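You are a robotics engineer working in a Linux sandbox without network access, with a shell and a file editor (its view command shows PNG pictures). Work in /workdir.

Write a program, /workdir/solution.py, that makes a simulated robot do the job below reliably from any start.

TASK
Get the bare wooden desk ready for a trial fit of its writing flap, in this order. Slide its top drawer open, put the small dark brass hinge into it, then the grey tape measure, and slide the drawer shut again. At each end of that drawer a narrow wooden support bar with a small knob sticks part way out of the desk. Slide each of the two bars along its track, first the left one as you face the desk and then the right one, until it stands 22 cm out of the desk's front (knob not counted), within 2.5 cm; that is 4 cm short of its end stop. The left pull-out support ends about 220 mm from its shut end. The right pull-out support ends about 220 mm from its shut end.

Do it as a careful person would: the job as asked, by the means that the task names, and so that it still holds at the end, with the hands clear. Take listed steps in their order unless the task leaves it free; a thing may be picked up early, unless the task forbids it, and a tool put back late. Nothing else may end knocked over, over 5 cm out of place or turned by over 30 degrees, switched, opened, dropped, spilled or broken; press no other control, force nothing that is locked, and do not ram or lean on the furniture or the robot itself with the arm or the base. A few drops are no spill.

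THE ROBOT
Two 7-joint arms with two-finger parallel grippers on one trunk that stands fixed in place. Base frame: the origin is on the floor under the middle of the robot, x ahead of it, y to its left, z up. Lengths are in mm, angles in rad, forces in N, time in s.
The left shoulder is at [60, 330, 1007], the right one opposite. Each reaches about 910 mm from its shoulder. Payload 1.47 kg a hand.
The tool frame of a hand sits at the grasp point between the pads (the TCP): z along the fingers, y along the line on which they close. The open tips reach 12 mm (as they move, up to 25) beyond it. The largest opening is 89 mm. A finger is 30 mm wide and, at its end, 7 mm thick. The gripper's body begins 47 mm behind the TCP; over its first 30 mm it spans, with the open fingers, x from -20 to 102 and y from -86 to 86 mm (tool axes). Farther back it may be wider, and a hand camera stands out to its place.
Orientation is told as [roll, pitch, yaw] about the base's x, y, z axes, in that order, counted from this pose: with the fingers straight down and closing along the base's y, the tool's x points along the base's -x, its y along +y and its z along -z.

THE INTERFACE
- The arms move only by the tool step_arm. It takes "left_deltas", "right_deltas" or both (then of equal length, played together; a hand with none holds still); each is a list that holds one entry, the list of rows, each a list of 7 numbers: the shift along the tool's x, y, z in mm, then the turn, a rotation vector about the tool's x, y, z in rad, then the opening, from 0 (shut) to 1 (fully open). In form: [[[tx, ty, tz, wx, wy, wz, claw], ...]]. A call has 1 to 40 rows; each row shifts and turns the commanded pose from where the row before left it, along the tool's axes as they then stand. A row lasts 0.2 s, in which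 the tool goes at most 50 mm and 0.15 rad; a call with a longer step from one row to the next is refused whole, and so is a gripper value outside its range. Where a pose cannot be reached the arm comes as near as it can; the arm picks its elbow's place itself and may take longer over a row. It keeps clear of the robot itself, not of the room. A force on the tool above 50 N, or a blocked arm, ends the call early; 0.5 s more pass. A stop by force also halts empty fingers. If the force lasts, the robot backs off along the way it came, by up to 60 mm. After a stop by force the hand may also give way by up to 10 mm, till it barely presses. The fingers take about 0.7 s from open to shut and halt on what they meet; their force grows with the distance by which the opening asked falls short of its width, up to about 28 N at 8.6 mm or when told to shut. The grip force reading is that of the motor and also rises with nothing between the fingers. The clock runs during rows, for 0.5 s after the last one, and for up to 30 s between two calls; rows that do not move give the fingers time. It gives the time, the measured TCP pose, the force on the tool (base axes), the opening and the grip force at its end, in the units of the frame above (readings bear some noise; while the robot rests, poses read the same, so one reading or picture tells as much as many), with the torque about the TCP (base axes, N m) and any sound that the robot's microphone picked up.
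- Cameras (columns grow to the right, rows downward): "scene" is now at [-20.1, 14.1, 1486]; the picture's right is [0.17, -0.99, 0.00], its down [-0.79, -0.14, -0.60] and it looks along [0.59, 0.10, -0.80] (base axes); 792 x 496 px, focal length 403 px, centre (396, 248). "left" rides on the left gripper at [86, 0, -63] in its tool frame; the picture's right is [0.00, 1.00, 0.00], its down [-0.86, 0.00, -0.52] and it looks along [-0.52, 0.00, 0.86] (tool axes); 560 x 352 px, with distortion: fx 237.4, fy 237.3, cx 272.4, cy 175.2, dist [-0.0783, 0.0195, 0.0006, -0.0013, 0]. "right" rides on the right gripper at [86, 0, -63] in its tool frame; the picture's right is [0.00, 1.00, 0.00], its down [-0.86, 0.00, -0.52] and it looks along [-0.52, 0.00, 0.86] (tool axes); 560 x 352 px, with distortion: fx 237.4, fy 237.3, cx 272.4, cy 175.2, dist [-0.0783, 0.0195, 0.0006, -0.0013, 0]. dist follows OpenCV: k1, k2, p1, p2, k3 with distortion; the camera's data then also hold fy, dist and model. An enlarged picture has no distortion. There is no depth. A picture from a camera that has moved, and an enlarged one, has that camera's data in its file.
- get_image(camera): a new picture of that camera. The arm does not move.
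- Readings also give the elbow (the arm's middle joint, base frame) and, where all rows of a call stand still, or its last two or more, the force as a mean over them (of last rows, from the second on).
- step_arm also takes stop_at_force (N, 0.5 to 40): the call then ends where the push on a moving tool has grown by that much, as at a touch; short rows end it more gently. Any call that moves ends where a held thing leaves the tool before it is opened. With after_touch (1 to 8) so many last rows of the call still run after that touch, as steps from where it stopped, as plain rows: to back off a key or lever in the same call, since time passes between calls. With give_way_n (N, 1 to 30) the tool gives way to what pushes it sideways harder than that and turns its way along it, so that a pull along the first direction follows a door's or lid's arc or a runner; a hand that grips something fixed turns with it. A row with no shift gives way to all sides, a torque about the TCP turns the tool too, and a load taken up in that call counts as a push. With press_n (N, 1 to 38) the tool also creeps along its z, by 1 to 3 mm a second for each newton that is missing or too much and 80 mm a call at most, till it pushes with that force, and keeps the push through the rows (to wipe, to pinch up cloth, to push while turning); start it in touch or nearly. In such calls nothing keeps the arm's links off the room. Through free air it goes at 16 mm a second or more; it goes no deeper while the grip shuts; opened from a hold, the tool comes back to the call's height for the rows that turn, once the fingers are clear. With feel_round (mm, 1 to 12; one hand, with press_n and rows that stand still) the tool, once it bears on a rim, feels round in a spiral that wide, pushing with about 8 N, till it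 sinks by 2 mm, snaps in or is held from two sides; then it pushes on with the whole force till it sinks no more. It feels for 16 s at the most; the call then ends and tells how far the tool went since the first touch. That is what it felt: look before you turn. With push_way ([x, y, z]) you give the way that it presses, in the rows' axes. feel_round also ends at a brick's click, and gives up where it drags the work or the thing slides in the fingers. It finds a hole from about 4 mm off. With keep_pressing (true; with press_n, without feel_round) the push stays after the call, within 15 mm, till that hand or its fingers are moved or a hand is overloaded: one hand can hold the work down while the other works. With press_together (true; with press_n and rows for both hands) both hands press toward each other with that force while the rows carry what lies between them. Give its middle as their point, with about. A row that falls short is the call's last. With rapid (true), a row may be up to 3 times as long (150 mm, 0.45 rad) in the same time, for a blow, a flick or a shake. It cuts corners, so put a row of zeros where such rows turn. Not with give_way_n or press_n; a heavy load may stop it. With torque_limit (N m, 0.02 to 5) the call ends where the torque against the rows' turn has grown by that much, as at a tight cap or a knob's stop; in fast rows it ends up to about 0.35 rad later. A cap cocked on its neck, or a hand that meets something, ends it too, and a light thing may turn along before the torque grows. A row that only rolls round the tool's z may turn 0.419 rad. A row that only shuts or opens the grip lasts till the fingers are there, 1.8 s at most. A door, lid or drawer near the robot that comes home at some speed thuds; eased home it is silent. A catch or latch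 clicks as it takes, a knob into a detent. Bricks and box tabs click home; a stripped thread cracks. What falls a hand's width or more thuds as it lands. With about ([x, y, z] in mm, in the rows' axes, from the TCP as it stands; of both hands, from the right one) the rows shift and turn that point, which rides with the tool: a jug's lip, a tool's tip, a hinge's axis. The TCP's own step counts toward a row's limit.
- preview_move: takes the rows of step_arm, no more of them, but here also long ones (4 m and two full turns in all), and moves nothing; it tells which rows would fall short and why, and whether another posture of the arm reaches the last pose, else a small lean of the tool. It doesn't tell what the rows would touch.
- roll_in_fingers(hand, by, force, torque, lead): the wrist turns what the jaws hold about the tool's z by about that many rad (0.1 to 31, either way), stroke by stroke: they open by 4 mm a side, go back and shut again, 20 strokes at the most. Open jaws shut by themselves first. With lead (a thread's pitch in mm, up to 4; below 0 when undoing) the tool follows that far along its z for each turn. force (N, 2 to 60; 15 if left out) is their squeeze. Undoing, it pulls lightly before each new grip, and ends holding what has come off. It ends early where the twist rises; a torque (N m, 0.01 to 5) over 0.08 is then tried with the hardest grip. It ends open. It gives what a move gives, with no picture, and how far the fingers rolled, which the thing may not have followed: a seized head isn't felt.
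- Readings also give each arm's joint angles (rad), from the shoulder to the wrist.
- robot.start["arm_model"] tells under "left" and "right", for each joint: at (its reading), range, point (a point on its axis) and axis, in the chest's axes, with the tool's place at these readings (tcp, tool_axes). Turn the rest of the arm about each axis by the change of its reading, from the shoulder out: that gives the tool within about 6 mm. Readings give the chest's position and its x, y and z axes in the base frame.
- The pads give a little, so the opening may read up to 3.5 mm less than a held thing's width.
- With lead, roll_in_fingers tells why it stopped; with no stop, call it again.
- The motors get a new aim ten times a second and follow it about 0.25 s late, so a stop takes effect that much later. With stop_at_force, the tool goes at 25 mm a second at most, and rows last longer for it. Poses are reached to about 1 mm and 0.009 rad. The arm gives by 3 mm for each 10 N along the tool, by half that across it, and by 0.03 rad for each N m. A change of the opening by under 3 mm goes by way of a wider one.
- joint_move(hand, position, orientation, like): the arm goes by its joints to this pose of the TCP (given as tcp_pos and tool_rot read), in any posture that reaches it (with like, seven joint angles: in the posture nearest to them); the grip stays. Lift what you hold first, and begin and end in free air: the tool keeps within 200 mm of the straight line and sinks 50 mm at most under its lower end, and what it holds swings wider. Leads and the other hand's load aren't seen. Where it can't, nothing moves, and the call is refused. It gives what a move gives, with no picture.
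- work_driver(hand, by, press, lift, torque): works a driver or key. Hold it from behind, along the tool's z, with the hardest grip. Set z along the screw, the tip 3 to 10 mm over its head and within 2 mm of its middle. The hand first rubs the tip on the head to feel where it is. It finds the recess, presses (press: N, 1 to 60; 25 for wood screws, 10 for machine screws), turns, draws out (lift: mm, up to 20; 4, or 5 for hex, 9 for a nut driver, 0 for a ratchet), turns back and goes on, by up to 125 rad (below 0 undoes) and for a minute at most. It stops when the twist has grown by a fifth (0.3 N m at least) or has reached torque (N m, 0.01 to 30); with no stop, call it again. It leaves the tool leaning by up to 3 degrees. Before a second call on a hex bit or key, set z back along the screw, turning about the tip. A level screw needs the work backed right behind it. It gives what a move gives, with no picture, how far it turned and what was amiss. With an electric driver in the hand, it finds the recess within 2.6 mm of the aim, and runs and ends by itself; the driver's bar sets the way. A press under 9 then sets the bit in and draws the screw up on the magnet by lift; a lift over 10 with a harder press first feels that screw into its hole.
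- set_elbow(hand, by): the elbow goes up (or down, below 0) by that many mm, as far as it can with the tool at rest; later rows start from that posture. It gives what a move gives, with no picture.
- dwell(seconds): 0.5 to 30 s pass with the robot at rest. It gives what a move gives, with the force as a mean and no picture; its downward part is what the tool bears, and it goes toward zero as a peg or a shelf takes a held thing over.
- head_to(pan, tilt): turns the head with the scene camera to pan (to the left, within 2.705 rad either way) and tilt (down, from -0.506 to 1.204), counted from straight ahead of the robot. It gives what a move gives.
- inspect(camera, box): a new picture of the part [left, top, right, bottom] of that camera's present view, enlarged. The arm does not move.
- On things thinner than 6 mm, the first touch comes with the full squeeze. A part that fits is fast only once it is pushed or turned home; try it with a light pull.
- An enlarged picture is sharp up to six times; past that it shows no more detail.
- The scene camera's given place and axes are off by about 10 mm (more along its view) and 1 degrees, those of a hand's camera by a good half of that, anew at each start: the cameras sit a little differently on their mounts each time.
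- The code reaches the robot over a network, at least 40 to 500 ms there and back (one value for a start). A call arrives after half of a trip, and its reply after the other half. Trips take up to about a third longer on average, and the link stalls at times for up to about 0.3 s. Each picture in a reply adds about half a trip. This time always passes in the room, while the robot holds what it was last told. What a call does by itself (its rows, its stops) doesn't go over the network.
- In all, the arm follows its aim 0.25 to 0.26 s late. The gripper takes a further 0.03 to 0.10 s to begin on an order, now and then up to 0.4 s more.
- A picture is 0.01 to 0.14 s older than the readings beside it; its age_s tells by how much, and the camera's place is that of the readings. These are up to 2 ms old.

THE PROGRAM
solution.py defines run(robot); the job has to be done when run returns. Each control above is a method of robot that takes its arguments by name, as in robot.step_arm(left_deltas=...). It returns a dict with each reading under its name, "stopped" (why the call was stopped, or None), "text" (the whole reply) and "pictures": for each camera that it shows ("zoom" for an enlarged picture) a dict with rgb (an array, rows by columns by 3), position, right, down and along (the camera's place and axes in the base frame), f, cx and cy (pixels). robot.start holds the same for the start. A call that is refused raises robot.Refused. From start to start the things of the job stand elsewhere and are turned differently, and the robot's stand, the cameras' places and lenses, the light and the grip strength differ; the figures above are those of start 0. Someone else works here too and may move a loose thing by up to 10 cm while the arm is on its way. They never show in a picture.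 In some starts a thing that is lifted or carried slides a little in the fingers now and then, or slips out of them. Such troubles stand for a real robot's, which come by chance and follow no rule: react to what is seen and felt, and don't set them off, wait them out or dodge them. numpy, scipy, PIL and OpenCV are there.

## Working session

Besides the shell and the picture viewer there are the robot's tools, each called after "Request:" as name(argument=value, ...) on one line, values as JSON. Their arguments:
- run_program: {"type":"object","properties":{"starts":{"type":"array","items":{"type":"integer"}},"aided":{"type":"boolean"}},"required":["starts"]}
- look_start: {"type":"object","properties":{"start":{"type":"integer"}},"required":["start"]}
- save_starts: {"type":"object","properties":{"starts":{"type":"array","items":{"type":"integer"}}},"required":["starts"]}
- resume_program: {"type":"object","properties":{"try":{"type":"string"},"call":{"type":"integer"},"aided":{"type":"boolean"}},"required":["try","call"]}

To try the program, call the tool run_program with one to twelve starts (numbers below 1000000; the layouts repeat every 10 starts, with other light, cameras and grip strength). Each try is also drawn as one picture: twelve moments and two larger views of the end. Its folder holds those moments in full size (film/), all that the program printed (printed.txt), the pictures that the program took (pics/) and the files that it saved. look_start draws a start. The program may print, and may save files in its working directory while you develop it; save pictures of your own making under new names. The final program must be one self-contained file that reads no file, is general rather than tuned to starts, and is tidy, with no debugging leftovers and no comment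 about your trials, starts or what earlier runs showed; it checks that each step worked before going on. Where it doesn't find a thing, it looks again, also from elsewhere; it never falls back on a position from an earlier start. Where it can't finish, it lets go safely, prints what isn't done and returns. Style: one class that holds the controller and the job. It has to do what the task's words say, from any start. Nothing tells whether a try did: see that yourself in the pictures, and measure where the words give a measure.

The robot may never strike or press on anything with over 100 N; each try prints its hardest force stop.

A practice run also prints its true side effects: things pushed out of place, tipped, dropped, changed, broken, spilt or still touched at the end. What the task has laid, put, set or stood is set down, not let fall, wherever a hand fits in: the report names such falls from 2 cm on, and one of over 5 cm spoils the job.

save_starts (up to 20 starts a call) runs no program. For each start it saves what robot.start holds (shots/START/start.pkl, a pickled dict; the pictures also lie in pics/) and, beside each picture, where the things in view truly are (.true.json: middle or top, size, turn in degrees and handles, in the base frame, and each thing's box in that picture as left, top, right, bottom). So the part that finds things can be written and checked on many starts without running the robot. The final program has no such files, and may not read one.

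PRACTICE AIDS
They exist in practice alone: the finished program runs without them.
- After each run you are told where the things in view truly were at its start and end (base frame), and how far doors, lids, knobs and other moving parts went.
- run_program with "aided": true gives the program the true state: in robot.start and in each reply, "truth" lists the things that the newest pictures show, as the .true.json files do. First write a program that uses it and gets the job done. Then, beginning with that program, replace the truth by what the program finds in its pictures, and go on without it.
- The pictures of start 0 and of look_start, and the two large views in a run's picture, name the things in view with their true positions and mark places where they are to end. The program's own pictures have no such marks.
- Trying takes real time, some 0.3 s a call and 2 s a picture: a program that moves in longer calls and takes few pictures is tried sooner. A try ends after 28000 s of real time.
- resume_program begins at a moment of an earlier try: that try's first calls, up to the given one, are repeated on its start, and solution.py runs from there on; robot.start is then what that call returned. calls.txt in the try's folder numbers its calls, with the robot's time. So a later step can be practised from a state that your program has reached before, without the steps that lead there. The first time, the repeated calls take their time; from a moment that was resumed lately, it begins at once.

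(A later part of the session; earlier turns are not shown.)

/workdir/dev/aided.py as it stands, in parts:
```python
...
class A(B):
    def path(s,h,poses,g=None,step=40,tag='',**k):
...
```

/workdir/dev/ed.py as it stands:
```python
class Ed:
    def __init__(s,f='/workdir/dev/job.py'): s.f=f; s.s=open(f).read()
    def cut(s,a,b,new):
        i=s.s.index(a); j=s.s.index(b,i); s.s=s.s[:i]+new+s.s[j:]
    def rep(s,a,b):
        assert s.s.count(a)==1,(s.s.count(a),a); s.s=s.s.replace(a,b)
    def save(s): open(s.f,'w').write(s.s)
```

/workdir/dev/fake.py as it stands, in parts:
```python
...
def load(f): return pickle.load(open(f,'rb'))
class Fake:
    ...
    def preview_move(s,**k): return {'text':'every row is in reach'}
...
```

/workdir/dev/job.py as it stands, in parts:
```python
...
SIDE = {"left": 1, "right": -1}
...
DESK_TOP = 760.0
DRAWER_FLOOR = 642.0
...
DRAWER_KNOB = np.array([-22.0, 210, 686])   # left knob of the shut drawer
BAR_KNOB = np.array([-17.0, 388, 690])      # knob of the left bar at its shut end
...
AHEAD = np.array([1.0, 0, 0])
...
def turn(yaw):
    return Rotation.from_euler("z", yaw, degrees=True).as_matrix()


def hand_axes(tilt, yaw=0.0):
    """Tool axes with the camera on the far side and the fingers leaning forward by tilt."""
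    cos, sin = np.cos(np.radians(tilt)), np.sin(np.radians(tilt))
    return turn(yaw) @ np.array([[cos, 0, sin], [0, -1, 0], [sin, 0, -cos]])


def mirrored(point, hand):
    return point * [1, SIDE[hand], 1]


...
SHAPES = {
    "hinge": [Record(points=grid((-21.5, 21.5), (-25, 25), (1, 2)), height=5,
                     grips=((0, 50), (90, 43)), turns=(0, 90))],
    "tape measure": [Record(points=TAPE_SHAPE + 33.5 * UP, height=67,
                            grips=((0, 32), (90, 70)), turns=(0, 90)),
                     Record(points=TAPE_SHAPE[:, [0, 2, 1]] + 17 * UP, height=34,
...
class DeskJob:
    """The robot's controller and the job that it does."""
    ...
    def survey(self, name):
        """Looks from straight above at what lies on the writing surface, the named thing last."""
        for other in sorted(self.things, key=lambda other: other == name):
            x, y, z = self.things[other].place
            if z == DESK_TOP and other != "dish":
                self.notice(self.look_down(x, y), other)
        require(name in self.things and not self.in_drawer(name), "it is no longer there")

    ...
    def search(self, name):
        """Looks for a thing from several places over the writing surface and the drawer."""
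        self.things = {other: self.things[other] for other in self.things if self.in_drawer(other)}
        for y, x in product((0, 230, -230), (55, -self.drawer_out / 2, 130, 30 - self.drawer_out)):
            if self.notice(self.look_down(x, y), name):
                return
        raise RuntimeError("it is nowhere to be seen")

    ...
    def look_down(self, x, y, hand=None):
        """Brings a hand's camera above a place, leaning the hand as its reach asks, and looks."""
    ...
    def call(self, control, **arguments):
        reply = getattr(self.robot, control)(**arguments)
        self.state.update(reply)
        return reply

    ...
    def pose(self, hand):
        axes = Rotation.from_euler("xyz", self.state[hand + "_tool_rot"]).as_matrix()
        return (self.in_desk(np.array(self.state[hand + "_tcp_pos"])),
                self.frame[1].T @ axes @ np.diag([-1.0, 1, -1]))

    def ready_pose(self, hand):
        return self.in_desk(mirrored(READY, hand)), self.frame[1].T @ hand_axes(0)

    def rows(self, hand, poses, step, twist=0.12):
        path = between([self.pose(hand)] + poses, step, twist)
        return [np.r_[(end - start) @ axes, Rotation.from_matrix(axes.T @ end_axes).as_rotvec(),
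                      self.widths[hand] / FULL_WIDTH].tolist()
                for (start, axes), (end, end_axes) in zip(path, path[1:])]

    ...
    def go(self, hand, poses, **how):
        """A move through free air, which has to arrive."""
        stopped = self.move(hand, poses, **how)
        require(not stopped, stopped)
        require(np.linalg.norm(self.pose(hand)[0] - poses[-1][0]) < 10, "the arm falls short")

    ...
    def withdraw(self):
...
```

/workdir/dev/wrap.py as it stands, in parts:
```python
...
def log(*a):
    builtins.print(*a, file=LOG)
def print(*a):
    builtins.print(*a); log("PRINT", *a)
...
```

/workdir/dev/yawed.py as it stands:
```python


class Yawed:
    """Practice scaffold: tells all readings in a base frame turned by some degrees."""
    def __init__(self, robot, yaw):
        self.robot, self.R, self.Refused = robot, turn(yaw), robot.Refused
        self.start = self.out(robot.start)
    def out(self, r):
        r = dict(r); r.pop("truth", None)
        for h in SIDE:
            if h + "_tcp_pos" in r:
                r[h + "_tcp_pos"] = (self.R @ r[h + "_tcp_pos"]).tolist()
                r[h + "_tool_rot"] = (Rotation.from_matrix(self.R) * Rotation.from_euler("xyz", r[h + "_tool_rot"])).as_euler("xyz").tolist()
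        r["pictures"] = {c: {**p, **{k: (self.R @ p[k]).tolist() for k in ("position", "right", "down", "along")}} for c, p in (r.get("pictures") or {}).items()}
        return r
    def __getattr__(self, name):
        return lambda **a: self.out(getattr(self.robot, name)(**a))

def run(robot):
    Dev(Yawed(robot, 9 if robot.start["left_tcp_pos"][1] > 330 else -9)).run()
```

```bash
cd /workdir && cat > v/rel.py <<'EOF'
import sys,re,numpy as np
for d in sys.argv[1:]:
    print('##',d); row=''
    for l in open(d+'/log.txt'):
        if 'plan {' in l:
            if row: print(row)
            t=int(re.search(r"tilt': (\d+)",l)[1]); row=f't{t} g{re.search(r"size.: (..)",l)[1]}'; first=None; r=np.radians(t)
        elif 'REL' in l:
            p=np.array(re.search(r'\[([^\]]*)\]',l)[1].split(),float); w=float(l.split(' w')[-1])
            down=-p[0]*np.sin(r)+p[2]*np.cos(r); fwd=p[0]*np.cos(r)+p[2]*np.sin(r)
            if first is None: first=down; row+=' d%.1f |'%(fwd+10-(-15*np.cos(r)+22.6*np.sin(r)))
            else: row+=' %.0f'%(down-first) if w>20 else ' LOST'
        elif 'PRINT' in l and 'slipped' not in l: row+=' '+l.strip()[22:]
    print(row)
EOF
python v/rel.py runs/024_*
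```

```text
## runs/024_start52
t60 g50 d-0.7 | 0 -0 -0 -0 -0 -0 -0 0 -0 -0 -0
t60 g50 d1.2 | 1 0 0 0 0 0 1 -0 1 0 0
t20 g50 d1.5 | -0 LOST
## runs/024_start60
t60 g50 d-1.3 | 0 -0 0 -0 -0 -1 -1 -1 1 1 1
t60 g50 d0.0 | -0 0 -0 -0 0 -1 -1 -0 LOST
t20 g50 d1.4 | -0 -0 -0 -0 -1 -1 -1 -0 -1 -1 -1
## runs/024_start70
t60 g50 d-1.4 | -0 -1 0 -0 0 -0 0 -0 -1 -1 -0
t60 g50 d-0.5 | 0 0 -0 -0 0 -0 -0 -0 -1 -0 -0
t60 g50 d-1.1 | 0 1 1 LOST
## runs/024_start72
t60 g50 d-1.2 | 1 1 1 0 0 1 LOST
t60 g50 d-0.6 | 1 1 0 0 1 0 0 0 -0 0 1
t60 g50 d-1.1 | 1 1 1 1 0 1 1 0 1 0 3
## runs/024_start73
t50 g50 d-0.7 | -1 -0 -0 -0 -0 LOST
t20 g50 d0.6 | -1 -1 -0 -0 -0 -1 -1 LOST
t20 g50 d1.5 | 1 0 0 0 LOST
## runs/024_start78
t60 g50 d-0.2 | 0 LOST
t50 g50 d1.0 | 0 LOST
t50 g50 d1.1 | LOST
## runs/024_start80
t60 g50 d-0.4 | -0 -0 -0 -1 -0 -1 -1 -1 -1 -1 -0
t60 g50 d-1.0 | 1 -0 0 0 3 4 LOST
t50 g50 d0.5 | 0 1 2 3 2 3 3 2 2 3 3
## runs/024_start82
t50 g50 d0.3 | 0 -1 -0 -1 -0 -1 -1 -0 -0 -1 -1
t60 g50 d-0.3 | 0 1 LOST
t60 g50 d-1.2 | -0 0 -0 -1 -1 LOST
```

```bash
cd /workdir && export OMP_NUM_THREADS=1; (python v/mc.py h 5 400 > v/mch.txt &  python v/mc.py t 5 400 > v/mct.txt; wait); cat v/mch.txt v/mct.txt; cat dev/job.py dev/wrap.py dev/yawed.py > solution.py
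```

```text
Counter({'grasp': 311, 'drag': 88, 'none': 1}) max time 0.5942561626434326
Counter({(20, 50): 85, (30, 50): 48, (40, 50): 38, (20, 43): 30, (30, 43): 22, (40, 43): 22, (50, 50): 20, (60, 50): 18, (50, 43): 11, (60, 43): 8, (12, 50): 6, (12, 43): 3})
L4 184 68 yaw 3
Counter({'grasp': 394, 'none': 6}) max time 0.04173016548156738
Counter({(20, 32): 134, (40, 32): 60, (30, 32): 50, (20, 70): 45, (40, 70): 25, (60, 32): 21, (30, 70): 20, (50, 32): 20, (60, 70): 10, (50, 70): 9})
L9 181 4 yaw 36
L6 170 8 yaw 122
L6 176 -45 yaw 125
L7 180 -28 yaw 141
L7 187 7 yaw 47
L8 188 6 yaw 35
```

Request:
run_program(starts=[64,65,66,73])

```text
start 64: the program ran to its end; ended at 236 s after 120 calls; force stops 0; side effects: none; picture: runs/025_start64/film.png
truly, at the start (base frame, mm): top desk drawer middle [861.0, -84.0, 670.0], slid to 0.0 (shut 0.0, open 300.0); brass hinge middle [771.0, 6.0, 762.0], turned 180.0 degrees; tape measure middle [780.0, -84.0, 793.0], turned 180.0 degrees; left pull-out support middle [799.0, 304.0, 686.0], slid to 100.0 (shut 0.0, open 260.0); right pull-out support middle [799.0, -472.0, 686.0], slid to 100.0 (shut 0.0, open 260.0); dusty shelf board middle [795.0, -284.0, 764.0], turned -89.0 degrees; steel parts dish middle [795.0, 166.0, 781.0], turned 180.0 degrees
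truly, at the end (base frame, mm): top desk drawer middle [861.0, -84.0, 670.0], slid to 0.0 (shut 0.0, open 300.0); left pull-out support middle [680.0, 304.0, 686.0], slid to 218.6 (shut 0.0, open 260.0); right pull-out support middle [678.0, -472.0, 686.0], slid to 220.7 (shut 0.0, open 260.0)
truly, parts that move: top desk drawer slides from 0 (shut) to 300 (open) mm: 0 at the start, 0 to 237.1 on the way, 0 at the end; left pull-out support slides from 0 (shut) to 260 (open) mm: 100 at the start, 100 to 218.6 on the way, 218.6 at the end; right pull-out support slides from 0 (shut) to 260 (open) mm: 100 at the start, 100 to 220.7 on the way, 220.7 at the end; second desk drawer slides from 0 (shut) to 300 (open) mm: 0 at the start, 0 to 0 on the way, 0 at the end; third desk drawer slides from 0 (shut) to 300 (open) mm: 0 at the start, 0 to 0 on the way, 0 at the end
The left bar stands 221 mm out.
The right bar stands 223 mm out.
The job is done.

start 65: the program ran to its end; ended at 283 s after 120 calls; force stops 0; side effects: none; picture: runs/025_start65/film.png
truly, at the start (base frame, mm): top desk drawer middle [861.0, 299.0, 670.0], slid to 0.0 (shut 0.0, open 300.0); brass hinge middle [771.0, 389.0, 762.0], turned 180.0 degrees; tape measure middle [780.0, 299.0, 793.0], turned 180.0 degrees; left pull-out support middle [799.0, 687.0, 686.0], slid to 100.0 (shut 0.0, open 260.0); right pull-out support middle [799.0, -89.0, 686.0], slid to 100.0 (shut 0.0, open 260.0); steel parts dish middle [795.0, 549.0, 781.0], turned 180.0 degrees; dusty shelf board middle [795.0, 99.0, 764.0], turned -89.0 degrees
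truly, at the end (base frame, mm): top desk drawer middle [861.0, 299.0, 670.0], slid to 0.0 (shut 0.0, open 300.0); left pull-out support middle [681.0, 687.0, 686.0], slid to 217.7 (shut 0.0, open 260.0); right pull-out support middle [681.0, -89.0, 686.0], slid to 217.8 (shut 0.0, open 260.0)
truly, parts that move: top desk drawer slides from 0 (shut) to 300 (open) mm: 0 at the start, 0 to 236.3 on the way, 0 at the end; left pull-out support slides from 0 (shut) to 260 (open) mm: 100 at the start, 100 to 217.7 on the way, 217.7 at the end; right pull-out support slides from 0 (shut) to 260 (open) mm: 100 at the start, 100 to 217.8 on the way, 217.8 at the end; second desk drawer slides from 0 (shut) to 300 (open) mm: 0 at the start, 0 to 0 on the way, 0 at the end; third desk drawer slides from 0 (shut) to 300 (open) mm: 0 at the start, 0 to 0 on the way, 0 at the end
The left bar stands 219 mm out.
The right bar stands 220 mm out.
The job is done.

start 66: the program ran to its end; ended at 259 s after 120 calls; force stops 0; side effects: none; picture: runs/025_start66/film.png
truly, at the start (base frame, mm): top desk drawer middle [911.0, 222.0, 670.0], slid to 0.0 (shut 0.0, open 300.0); brass hinge middle [821.0, 312.0, 762.0], turned 180.0 degrees; tape measure middle [830.0, 222.0, 793.0], turned 180.0 degrees; left pull-out support middle [849.0, 610.0, 686.0], slid to 100.0 (shut 0.0, open 260.0); right pull-out support middle [849.0, -166.0, 686.0], slid to 100.0 (shut 0.0, open 260.0); dusty shelf board middle [845.0, 22.0, 764.0], turned -89.0 degrees
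truly, at the end (base frame, mm): top desk drawer middle [911.0, 222.0, 670.0], slid to 0.0 (shut 0.0, open 300.0); left pull-out support middle [730.0, 610.0, 686.0], slid to 219.1 (shut 0.0, open 260.0); right pull-out support middle [730.0, -166.0, 686.0], slid to 219.2 (shut 0.0, open 260.0)
truly, parts that move: top desk drawer slides from 0 (shut) to 300 (open) mm: 0 at the start, 0 to 238.1 on the way, 0 at the end; left pull-out support slides from 0 (shut) to 260 (open) mm: 100 at the start, 100 to 219.1 on the way, 219.1 at the end; right pull-out support slides from 0 (shut) to 260 (open) mm: 100 at the start, 100 to 219.2 on the way, 219.2 at the end; second desk drawer slides from 0 (shut) to 300 (open) mm: 0 at the start, 0 to 0 on the way, 0 at the end; third desk drawer slides from 0 (shut) to 300 (open) mm: 0 at the start, 0 to 0 on the way, 0 at the end
The left bar stands 221 mm out.
The right bar stands 220 mm out.
The job is done.

start 73: the program ran to its end; ended at 85 s after 50 calls; force stops 0; side effects: none; picture: runs/025_start73/film.png
truly, at the start (base frame, mm): top desk drawer middle [761.0, -8.0, 670.0], slid to 0.0 (shut 0.0, open 300.0); brass hinge middle [671.0, 82.0, 762.0], turned 180.0 degrees; tape measure middle [680.0, -8.0, 793.0], turned 180.0 degrees; left pull-out support middle [699.0, 380.0, 686.0], slid to 100.0 (shut 0.0, open 260.0); right pull-out support middle [699.0, -396.0, 686.0], slid to 100.0 (shut 0.0, open 260.0); steel parts dish middle [695.0, 242.0, 781.0], turned 180.0 degrees; small wooden knob middle [869.0, 61.0, 770.0], turned 180.0 degrees; dusty shelf board middle [695.0, -208.0, 764.0], turned -89.0 degrees; small wooden knob middle [889.0, 1.0, 770.0], turned 180.0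 degrees; small wooden knob middle [868.0, -59.0, 770.0], turned 180.0 degrees; dyed sample board middle [910.0, 262.0, 1067.0], turned -87.0 degrees
truly, at the end (base frame, mm): top desk drawer middle [557.0, -8.0, 670.0], slid to 203.3 (shut 0.0, open 300.0); brass hinge middle [671.0, 82.0, 762.0], turned 180.0 degrees; inside of the top desk drawer top [557.0, -8.0, 642.0], turned 180.0 degrees; tape measure middle [680.0, -8.0, 793.0], turned 180.0 degrees; left pull-out support middle [699.0, 380.0, 686.0], slid to 100.0 (shut 0.0, open 260.0); right pull-out support middle [699.0, -396.0, 686.0], slid to 100.0 (shut 0.0, open 260.0); steel parts dish middle [695.0, 242.0, 781.0], turned 180.0 degrees
truly, parts that move: top desk drawer slides from 0 (shut) to 300 (open) mm: 0 at the start, 0 to 203.3 on the way, 203.3 at the end; left pull-out support slides from 0 (shut) to 260 (open) mm: 100 at the start, 100 to 100 on the way, 100 at the end; right pull-out support slides from 0 (shut) to 260 (open) mm: 100 at the start, 100 to 100 on the way, 100 at the end; second desk drawer slides from 0 (shut) to 300 (open) mm: 0 at the start, 0 to 0 on the way, 0 at the end; third desk drawer slides from 0 (shut) to 300 (open) mm: 0 at the start, 0 to 0 on the way, 0 at the end
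Trying to open the top drawer: the arm falls short.
Trying to park the left hand: the arm falls short.
Trying to park the left hand: the arm falls short.
Trying to park the left hand: the arm falls short.
Trying to open the top drawer: the arm falls short.
Trying to park the left hand: the arm falls short.
Trying to park the left hand: the arm falls short.
Trying to park the left hand: the arm falls short.
Trying to open the top drawer: the arm falls short.
Trying to park the left hand: the arm falls short.
Trying to park the left hand: the arm falls short.
Trying to park the left hand: the arm falls short.
Not done: open the top drawer; put the hinge into the drawer; put the tape measure into the drawer; shut the top drawer; slide the left bar out; slide the right bar out.
```

```bash
cd /workdir && sed -n 1,200p runs/025_start73/log.txt | grep -v "fit " | cut -c1-210 | sed -n 14,50p; echo; grep -A16 "== open" runs/017_start63/log.txt | grep -v "fit " | cut -c1-160
```

```text
 14 t29 find_desk/look_down/take_up r [-228.9 -250.  1049.3] tilt 0 yaw 7 w89.0 F [ 1.5 -0.1  0.6]  
 15 t31 find_desk/look_down r [  14.8 -208.2  886.6] tilt 29 yaw -0 w89.0 F [0.4 0.3 0.5]  
  pic 3 right ['look_down', 'look', 'picture']
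 17 t34 find_desk/see_drawer_knob/look_down r [ -29.2 -209.4  883.5] tilt 23 yaw -0 w89.0 F [ 0.2 -0.4  0.4]  
  pic 4 right ['look_down', 'look', 'picture']
 19 t37 withdraw/leave r [-213.9 -267.8 1051. ] tilt 0 yaw 9 w89.0 F [-0.2  1.3 -0.8]  
 20 t39 withdraw/leave/park r [-381.5 -562.2 1050.1] tilt 0 yaw -0 w89.0 F [-0.8 -0.2 -0.5]  
   frame [581.5 -99.    0. ] yaw -8.87 out 0.0 {}
== open the top drawer
 21 t41 see_drawer_knob/look_down/take_up l [-313.3  385.8 1049.5] tilt 0 yaw 9 w88.7 F [1.1 0.1 0.1]  
 22 t45 slide_drawer/see_drawer_knob/look_down l [ -6.3 209.7 886.8] tilt 37 yaw 0 w88.7 F [-0.4 -0.4 -0.1]  
  pic 5 left ['look_down', 'look', 'picture']
 24 t48 open_drawer/slide_drawer l [-44.  211.2 692.6] tilt 45 yaw 0 w61.8 F [ 0.7  0.9 -0.4]  
 25 t50 open_drawer/slide_drawer/touch l [-26.4 209.  693.6] tilt 45 yaw 0 w61.8 F [-0.9 -0.2  0.5] stopped in row 8 (left hand): touch; the commanded pose now lies on th 
 26 t51 open_drawer/slide_drawer l [-31.9 209.9 692.4] tilt 45 yaw 0 w61.8 F [-1.1 -0.1  0.6]  
 27 t56 slide_drawer/pinch/set_width l [-31.3 208.6 693.3] tilt 45 yaw -0 w32.3 F [ 1.  -2.3 -0.5]  
 28 t59 open_drawer/slide_drawer l [-234.4  209.2  693.5] tilt 45 yaw 0 w32.3 F [ 4.8 -1.4  0.2]  
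 29 t61 slide_drawer/let_go/set_width l [-236.9  209.8  693.5] tilt 45 yaw 0 w61.8 F [ 0.5 -0.8  0.1]  
 30 t62 open_drawer/slide_drawer/let_go l [-243.3  209.8  707.5] tilt 45 yaw 0 w61.8 F [ 0.5 -0.2  0.6]  
PRINT Trying to open the top drawer: the arm falls short.
 31 t63 leave/let_go/set_width l [-243.4  209.8  707.8] tilt 45 yaw 0 w61.8 F [0.5 0.3 0.5]  
 32 t64 withdraw/leave/let_go l [-243.3  209.8  707.8] tilt 45 yaw 0 w61.8 F [ 0.3 -0.3  0.2]  
PRINT Trying to park the left hand: the arm falls short.
 33 t65 leave/let_go/set_width l [-243.3  209.8  707.8] tilt 45 yaw 0 w61.8 F [-0.5 -0.4 -0.4]  
 34 t66 withdraw/leave/let_go l [-243.3  209.8  707.8] tilt 45 yaw 0 w61.8 F [-0.3  0.   0. ]  
PRINT Trying to park the left hand: the arm falls short.
 35 t68 leave/let_go/set_width l [-243.3  209.8  707.8] tilt 45 yaw 0 w61.8 F [-0.2  0.1  0.1]  
 36 t69 withdraw/leave/let_go l [-243.3  209.8  707.8] tilt 45 yaw 0 w61.8 F [-0.6  0.6  0.1]  
PRINT Trying to park the left hand: the arm falls short.
   frame [581.5 -99.    0. ] yaw -8.87 out 202.5 {}
== open the top drawer
 37 t70 slide_drawer/see_drawer_knob/look_down l [-244.   209.8  726.4] tilt 42 yaw 0 w88.7 F [-0.4  0.2  0.6]  
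PRINT Trying to open the top drawer: the arm falls short.
 38 t71 leave/let_go/set_width l [-244.   209.8  726.3] tilt 42 yaw 0 w88.7 F [0.4 0.3 1. ]  
 39 t73 withdraw/leave/let_go l [-249.5  209.7  740.7] tilt 42 yaw 0 w88.7 F [ 0.2  0.4 -0.7]  
PRINT Trying to park the left hand: the arm falls short.
 40 t74 leave/let_go/set_width l [-249.5  209.8  740.7] tilt 42 yaw 0 w88.7 F [ 0.1 -0.1  0. ]  

== open the top drawer
 21 t34 see_drawer_knob/look_down/take_up l [-261.8  341.4 1048.7] tilt 0 yaw -0 w88.5 F [0.6 1.1 0.2]  
 22 t36 slide_drawer/see_drawer_knob/look_down l [-15.6 211.1 886.1] tilt 30 yaw 0 w88.5 F [-0.1  0.5  0.6]  
  pic 5 left ['look_down', 'look', 'picture']
 24 t38 open_drawer/slide_drawer l [-40.5 210.  693.1] tilt 45 yaw -0 w62.0 F [ 1.  -0.1 -0.5]  
 25 t40 open_drawer/slide_drawer/touch l [-28.1 208.7 692.8] tilt 45 yaw -0 w62.0 F [-0.1  0.4  0.7] stopped in row 8 (left hand): touch; the commanded pose now
 26 t42 open_drawer/slide_drawer l [-33.8 207.5 692.4] tilt 45 yaw -0 w62.0 F [-0.8  0.3 -0.3]  
 27 t45 slide_drawer/pinch/set_width l [-33.5 209.3 692.5] tilt 45 yaw 0 w32.5 F [-0.7  3.7  0.8]  
 28 t49 open_drawer/slide_drawer l [-243.5  209.4  692.6] tilt 45 yaw 0 w32.5 F [3.8 0.8 0. ]  
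 29 t51 slide_drawer/let_go/set_width l [-243.5  209.4  692.6] tilt 45 yaw 0 w61.7 F [-0.6  1.1  0.1]  
 30 t53 open_drawer/slide_drawer/let_go l [-257.7  208.6  886.2] tilt 10 yaw -0 w61.7 F [-0.5 -0.5 -0.9]  
 31 t54 slide_drawer/see_drawer_knob/look_down l [-258.1  209.4  885.3] tilt 10 yaw 0 w89.0 F [ 0.1 -0.1  0.4]  
  pic 6 left ['look_down', 'look', 'picture']
```

View /workdir/runs/025_start73/film.png

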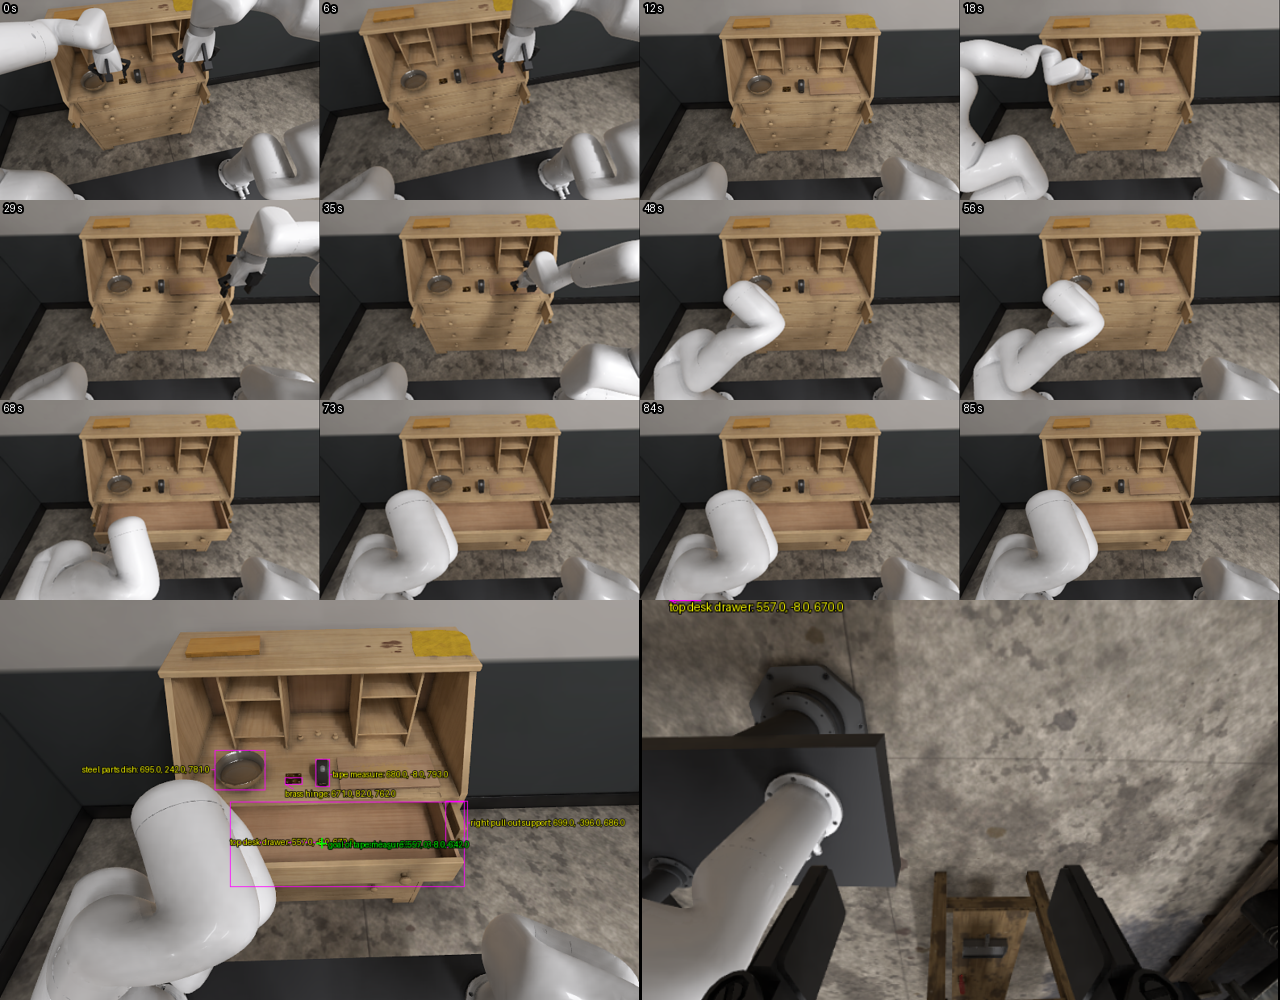

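```bash
cd /workdir && (cat dev/job.py; cat <<'EOF'

def run(robot):
    np.set_printoptions(precision=2, suppress=True)
    J = DeskJob(robot); J.frame = (np.array([589.8, -8, 0]), np.eye(3)); J.widths["left"] = 62
    show = lambda t: print(t, J.pose("left")[0], J.state["left_joint angles"], J.state["left_elbow"])
    show("start")
    place, axes = J.pose("left")
    for name, poses in (("as is", [(place + [-12, 0, 30], axes), (np.r_[place[0] - 12, place[1], 885], hand_axes(10))]),
                        ("turn early", [(place + [-12, 0, 30], hand_axes(30)), (np.r_[place[0] - 12, place[1], 885], hand_axes(0))])):
        print(name, robot.preview_move(left_deltas=[J.rows("left", poses, 30)])["text"][:600])
    r = J.call("set_elbow", hand="left", by=150); print(r["text"][:200]); show("elbow up")
    poses = [(place + [-12, 0, 30], axes), (np.r_[place[0] - 12, place[1], 885], hand_axes(10))]
    print(robot.preview_move(left_deltas=[J.rows("left", poses, 30)])["text"][:600])
    r = J.call("step_arm", left_deltas=[J.rows("left", poses, 30)]); print(r["text"][:700]); show("moved")
EOF
) > solution.py; python - <<'EOF'
import pickle,glob
for d in ['017_start63','017_start53','013_start23','025_start73']:
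    for f in sorted(glob.glob(f'/workdir/runs/{d}/p*.pkl'))[4:8]:
        p=pickle.load(open(f,'rb')); s=p['st']; print(f[14:], [round(x) for x in s['left_tcp_pos']], s['left_joint angles'], s['left_elbow'])
print([ (j['range']) for j in pickle.load(open(glob.glob('/workdir/shots/*/start.pkl')[0],'rb'))['arm_model']['left']['joints']])
EOF
```

```text
017_start63/p04.pkl [211, 569, 1050] [-0.482, -0.745, -0.367, 2.384, -0.246, 1.468, -0.735] [-92.0, 270.0, 1257.2]
017_start63/p05.pkl [576, 204, 886] [-0.473, 0.129, 0.682, 2.351, -0.813, 0.25, 0.939] [145.0, 336.2, 1291.5]
017_start63/p06.pkl [333, 202, 885] [-1.136, -0.684, 1.222, 2.447, -2.332, -0.935, 2.707] [30.8, 156.4, 1244.1]
017_start63/p07.pkl [209, 570, 1050] [-0.483, -0.745, -0.367, 2.382, -0.25, 1.47, -0.733] [-92.7, 271.2, 1252.6]
017_start53/p04.pkl [210, 570, 1050] [-0.475, -0.747, -0.375, 2.384, -0.251, 1.47, -0.731] [-92.3, 274.8, 1256.5]
017_start53/p05.pkl [574, 202, 887] [-0.468, 0.12, 0.679, 2.36, -0.775, 0.243, 0.909] [143.8, 334.9, 1293.1]
017_start53/p06.pkl [335, 202, 885] [-1.14, -0.674, 1.225, 2.442, -2.337, -0.929, 2.714] [35.1, 155.7, 1249.1]
017_start53/p07.pkl [210, 570, 1050] [-0.494, -0.738, -0.358, 2.381, -0.241, 1.471, -0.744] [-91.1, 270.0, 1258.5]
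025_start73/p04.pkl [296, 530, 1050] [-0.482, -0.745, -0.37, 2.382, -0.246, 1.47, -0.738] [-94.8, 269.4, 1256.0]
025_start73/p05.pkl [608, 109, 887] [-1.883, -0.211, 2.103, 2.454, -0.307, -0.042, 0.604] [131.6, 261.4, 1288.2]Traceback (most recent call last):
  File "<stdin>", line 5, in <module>
KeyError: 'joints'
```

Request:
resume_program(try="025_start73", call=29)

```text
start 73: the program ran to its end; ended at 62 s after 5 calls; force stops 0; side effects: none; picture: runs/026_start73/film.png
truly, at the start (base frame, mm): top desk drawer middle [761.0, -8.0, 670.0], slid to 0.0 (shut 0.0, open 300.0); brass hinge middle [671.0, 82.0, 762.0], turned 180.0 degrees; tape measure middle [680.0, -8.0, 793.0], turned 180.0 degrees; left pull-out support middle [699.0, 380.0, 686.0], slid to 100.0 (shut 0.0, open 260.0); right pull-out support middle [699.0, -396.0, 686.0], slid to 100.0 (shut 0.0, open 260.0); steel parts dish middle [695.0, 242.0, 781.0], turned 180.0 degrees; small wooden knob middle [869.0, 61.0, 770.0], turned 180.0 degrees; dusty shelf board middle [695.0, -208.0, 764.0], turned -89.0 degrees; small wooden knob middle [889.0, 1.0, 770.0], turned 180.0 degrees; small wooden knob middle [868.0, -59.0, 770.0], turned 180.0 degrees; dyed sample board middle [910.0, 262.0, 1067.0], turned -87.0 degrees
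truly, at the end (base frame, mm): top desk drawer middle [556.0, -8.0, 670.0], slid to 204.3 (shut 0.0, open 300.0); brass hinge middle [671.0, 82.0, 762.0], turned 180.0 degrees; inside of the top desk drawer top [556.0, -8.0, 642.0], turned 180.0 degrees; tape measure middle [680.0, -8.0, 793.0], turned 180.0 degrees; left pull-out support middle [699.0, 380.0, 686.0], slid to 100.0 (shut 0.0, open 260.0); right pull-out support middle [699.0, -396.0, 686.0], slid to 100.0 (shut 0.0, open 260.0); steel parts dish middle [695.0, 242.0, 781.0], turned 180.0 degrees
truly, parts that move: top desk drawer slides from 0 (shut) to 300 (open) mm: 0 at the start, 0 to 204.3 on the way, 204.3 at the end; left pull-out support slides from 0 (shut) to 260 (open) mm: 100 at the start, 100 to 100 on the way, 100 at the end; right pull-out support slides from 0 (shut) to 260 (open) mm: 100 at the start, 100 to 100 on the way, 100 at the end; second desk drawer slides from 0 (shut) to 300 (open) mm: 0 at the start, 0 to 0 on the way, 0 at the end; third desk drawer slides from 0 (shut) to 300 (open) mm: 0 at the start, 0 to 0 on the way, 0 at the end
start [-236.   209.7  693.5] [-1.649, -1.028, 2.697, 2.934, 0.436, -1.056, 1.03] [106.5, 61.3, 1118.9]
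as is left hand would fall short: row 2, 3 (row 2: the arm would meet the robot's body; short by 16.0 mm and 0.0 rad; another posture of the arm reaches the last pose)
turn early left hand would fall short: row 5, 6 (row 5: the arm can't take that pose from this posture; short by 7.0 mm and 0.017 rad; another posture of the arm reaches the last pose)
time: 60.7
left_tcp_pos: [353.8, 201.5, 693.7]
left_tool_rot: [0.0, 0.789, -3.136]
left_ft_force: [-1.0, 0.2, 0.0]
left_moment: [-0.02, 0.01, 0.02]
left_grip_width: 61.8
left_grasp_force: 0.1
left_joi
elbow up [-236.   209.5  693.7] [-1.913, -0.956, 2.896, 2.906, 0.548, -1.15, 0.785] [159.4, 77.8, 1132.2]
left hand would fall short: row 1, 2, 5 (row 1: the arm would meet the robot's body; short by 10.0 mm and 0.0 rad; another posture of the arm reaches the last pose)
time: 62.2
left_tcp_pos: [350.6, 201.8, 698.5]
left_tool_rot: [0.002, 0.789, -3.136]
left_ft_force: [-1.2, -0.6, -0.6]
left_moment: [0.01, 0.0, -0.01]
left_grip_width: 61.8
left_grasp_force: 0.0
left_joint angles: [-1.901, -0.937, 2.897, 2.923, 0.557, -1.147, 0.785]
left_elbow: [155.9, 84.3, 1140.5]
left hand out of reach, approached as far as the arm can: row 1 (row 1: the arm would meet the robot's body; short by 10.0 mm and 0.0 rad)
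right_tcp_pos: [210.1, -569.9, 1049.9]
right_tool_rot: [0.0, 0.0, -3.138]
right_ft_force: [-0.1, 0.2, -1.1]
right_moment: [-0.02, 0.0, -0.01]
right_grip_width: 89.0
right_grasp_force: 0.0
right_joint angles: [-0.483, -0.742, -0.368, 2.381, -0.246, 1.471, -0.73
moved [-239.2  209.8  698.5] [-1.901, -0.937, 2.897, 2.923, 0.557, -1.147, 0.785] [155.9, 84.3, 1140.5]
```

```bash
cd /workdir && cat > dev/survey.py <<'EOF'


class Virtual(DeskJob):
    """Practice scaffold: plays the job's poses for an imagined desk through preview_move."""
    def __init__(self, robot, state, x, y, yaw=0):
        super().__init__(robot); self.state = dict(state); self.real = DeskJob(robot); self.real.state = dict(state)
        self.frame = self.real.frame = (np.array([x, y, 0.0]), turn(yaw))
        self.at = {h: self.real.pose(h) for h in SIDE}; self.path = []; self.notes = []; self.bars = {h: 100 for h in SIDE}; self.stowed = {}
    def pose(self, hand): return self.at[hand]
    def move(self, hand, poses, width=None, step=40, **feel):
        import sys
        f = sys._getframe(1)
        while f.f_code.co_name in ("go", "touch"): f = f.f_back
        self.path += [(p, f.f_code.co_name) for p in poses]; self.at[hand] = poses[-1]
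    def touch(self, hand, pose, step=2, force=3):
        import sys
        who = sys._getframe(1).f_code.co_name; self.move(hand, [pose])
        return who in ("slide_drawer", "carry") or (who == "grasp" and step == 2)
    def set_width(self, hand, widths): self.widths[hand] = widths[-1]
    def pinch(self, hand, size, tolerance): self.held = hand
    def look(self, hand, calibrate=False): return None
    def reachable(self, hand, poses):
        return self.preview(hand, [p for p, _ in self.path if hand == self.busy] + ([] if hand == self.busy else [self.ready_pose(hand)]) + list(poses)) is None
    def preview(self, hand, poses):
        rows = self.real.rows(hand, poses, np.inf, np.inf)
        text = self.robot.preview_move(**{hand + "_deltas": [rows]})["text"]
        return None if "every row is in reach" in text else text
    def park(self, hand):
        import re
        text = self.preview(hand, [p for p, _ in self.path])
        if text:
            n = int(re.search(r"row (\d+)", text)[1]); why = re.search(r"\(row \d+: ([^;]*); short by (\S+)", text)
            self.notes.append(f"{self.label}/{hand[0]}/{self.path[n - 1][1]}{n}:{'body' if 'body' in why[1] else 'posture' if 'posture' in why[1] else why[1][:14]} {float(why[2]):.0f}")
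        self.path = []; self.at[hand] = self.real.pose(hand)
    def see_drawer_knob(self, hand, knob, out):
        self.look_down(25 - out, knob[1], hand); return knob - out * AHEAD
    def see_bar_knob(self, hand, out):
        knob = mirrored(BAR_KNOB, hand); self.look_down(knob[0] - out - 15, knob[1], hand)
        seen = self.bars[hand]; self.bars[hand] = 220
        return knob - seen * AHEAD
    def notice(self, view, name):
        for n, y, x in (("hinge", 90, 90), ("tape measure", 0, 90), ("dish", 250, 105)):
            self.things[n] = Record(place=np.array([-90, y, DRAWER_FLOOR] if n in self.stowed else [x, y, DESK_TOP], float), yaw=0.0, shape=SHAPES[n][0], score=1)
        return True
    def locate(self, view, name, known=None): return known
    def carry(self, plan):
        super().carry(plan); self.stowed[plan.kind[0]] = 1
    def find(self):
        for hand in SIDE:
            knob = mirrored(DRAWER_KNOB, hand); self.look_down(60, knob[1], hand); self.see_drawer_knob(hand, knob, 0)
    def play(self):
        for self.label, step in (("find", self.find), ("open", self.open_drawer), ("hinge", partial(self.stow, "hinge")), ("tape", partial(self.stow, "tape measure")),
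                                 ("shut", partial(self.slide_drawer, 0.0, 12)), ("L", partial(self.slide_bar, "left")), ("R", partial(self.slide_bar, "right"))):
            try: step()
            except RuntimeError as e: self.notes.append(f"{self.label}!{e}")
            self.carrying = False; self.withdraw()
        return self.notes

import builtins
def print(*a):
    if "stands" not in str(a[0]): builtins.print(*a)

def run(robot):
    J = DeskJob(robot)
    for hand in SIDE:
        place, axes = J.pose(hand); J.go(hand, [(mirrored(np.array([340, max(SIDE[hand] * place[1], 200), 1050]), hand), axes)]); J.park(hand)
    for x, y, yaw in LAYOUTS:
        notes = Virtual(robot, J.state, x, y, yaw).play()
        if notes: print(x, y, yaw, " ".join(notes))
    print("done", len(LAYOUTS))
EOF
(cat dev/job.py dev/survey.py; echo "LAYOUTS=[(x,y,0) for x in (540,590,640,690,740,790) for y in (-300,-225,-150,-75,-8,40,75,150,225,300,375)]") > solution.py
```

```text
(no output)
```

Request:
run_program(starts=[9], aided=true)

```text
start 9: the program ran to its end; ended at 312 s after 677 calls; force stops 0; side effects: none; picture: runs/027_start9/film.png
truly, at the start (base frame, mm): top desk drawer middle [911.0, 298.0, 670.0], slid to 0.0 (shut 0.0, open 300.0); brass hinge middle [821.0, 388.0, 762.0], turned 180.0 degrees; tape measure middle [830.0, 298.0, 793.0], turned 180.0 degrees; left pull-out support middle [849.0, 686.0, 686.0], slid to 100.0 (shut 0.0, open 260.0); right pull-out support middle [849.0, -90.0, 686.0], slid to 100.0 (shut 0.0, open 260.0)
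truly, at the end (base frame, mm): top desk drawer middle [911.0, 298.0, 670.0], slid to 0.0 (shut 0.0, open 300.0); brass hinge middle [821.0, 388.0, 762.0], turned 180.0 degrees; tape measure middle [830.0, 298.0, 793.0], turned 180.0 degrees; left pull-out support middle [849.0, 686.0, 686.0], slid to 100.0 (shut 0.0, open 260.0); right pull-out support middle [849.0, -90.0, 686.0], slid to 100.0 (shut 0.0, open 260.0)
truly, parts that move: top desk drawer slides from 0 (shut) to 300 (open) mm: 0 at the start, 0 to 0 on the way, 0 at the end; left pull-out support slides from 0 (shut) to 260 (open) mm: 100 at the start, 100 to 100 on the way, 100 at the end; right pull-out support slides from 0 (shut) to 260 (open) mm: 100 at the start, 100 to 100 on the way, 100 at the end
540 -8 0 shut/l/slide_drawer3:body 90
790 -225 0 shut/r/let_go10:the arm is str 18
790 -75 0 hinge!it is not felt
790 -8 0 tape!there is no room to grasp it
790 225 0 shut/l/let_go10:the arm is str 18
done 66
```

```bash
cd /workdir && python - <<'EOF'
import sys; sys.path.insert(0,'dev')
from ed import Ed
e=Ed('/workdir/dev/survey.py')
e.rep('''            try: step()
''','''            if ONLY and self.label not in ONLY: continue
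            try: step()
''')
e.save()
EOF
(cat dev/job.py dev/survey.py; echo "ONLY=('open','shut'); LAYOUTS=[(x,y,0) for x in (560,575,590,605,620,640,665) for y in (-120,-90,-60,-30,-8,8,30,60,90,120)]+[(x,y,a) for x in (590,615,640) for y in (-40,0,40) for a in (-9,9)]") > solution.py
```

```text
(no output)
```

Request:
run_program(starts=[9], aided=true)

```text
start 9: the program ran to its end; ended at 89 s after 180 calls; force stops 0; side effects: none; picture: runs/028_start9/film.png
truly, at the start (base frame, mm): top desk drawer middle [911.0, 298.0, 670.0], slid to 0.0 (shut 0.0, open 300.0); brass hinge middle [821.0, 388.0, 762.0], turned 180.0 degrees; tape measure middle [830.0, 298.0, 793.0], turned 180.0 degrees; left pull-out support middle [849.0, 686.0, 686.0], slid to 100.0 (shut 0.0, open 260.0); right pull-out support middle [849.0, -90.0, 686.0], slid to 100.0 (shut 0.0, open 260.0)
truly, at the end (base frame, mm): top desk drawer middle [911.0, 298.0, 670.0], slid to 0.0 (shut 0.0, open 300.0); brass hinge middle [821.0, 388.0, 762.0], turned 180.0 degrees; tape measure middle [830.0, 298.0, 793.0], turned 180.0 degrees; left pull-out support middle [849.0, 686.0, 686.0], slid to 100.0 (shut 0.0, open 260.0); right pull-out support middle [849.0, -90.0, 686.0], slid to 100.0 (shut 0.0, open 260.0)
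truly, parts that move: top desk drawer slides from 0 (shut) to 300 (open) mm: 0 at the start, 0 to 0 on the way, 0 at the end; left pull-out support slides from 0 (shut) to 260 (open) mm: 100 at the start, 100 to 100 on the way, 100 at the end; right pull-out support slides from 0 (shut) to 260 (open) mm: 100 at the start, 100 to 100 on the way, 100 at the end
done 88
```

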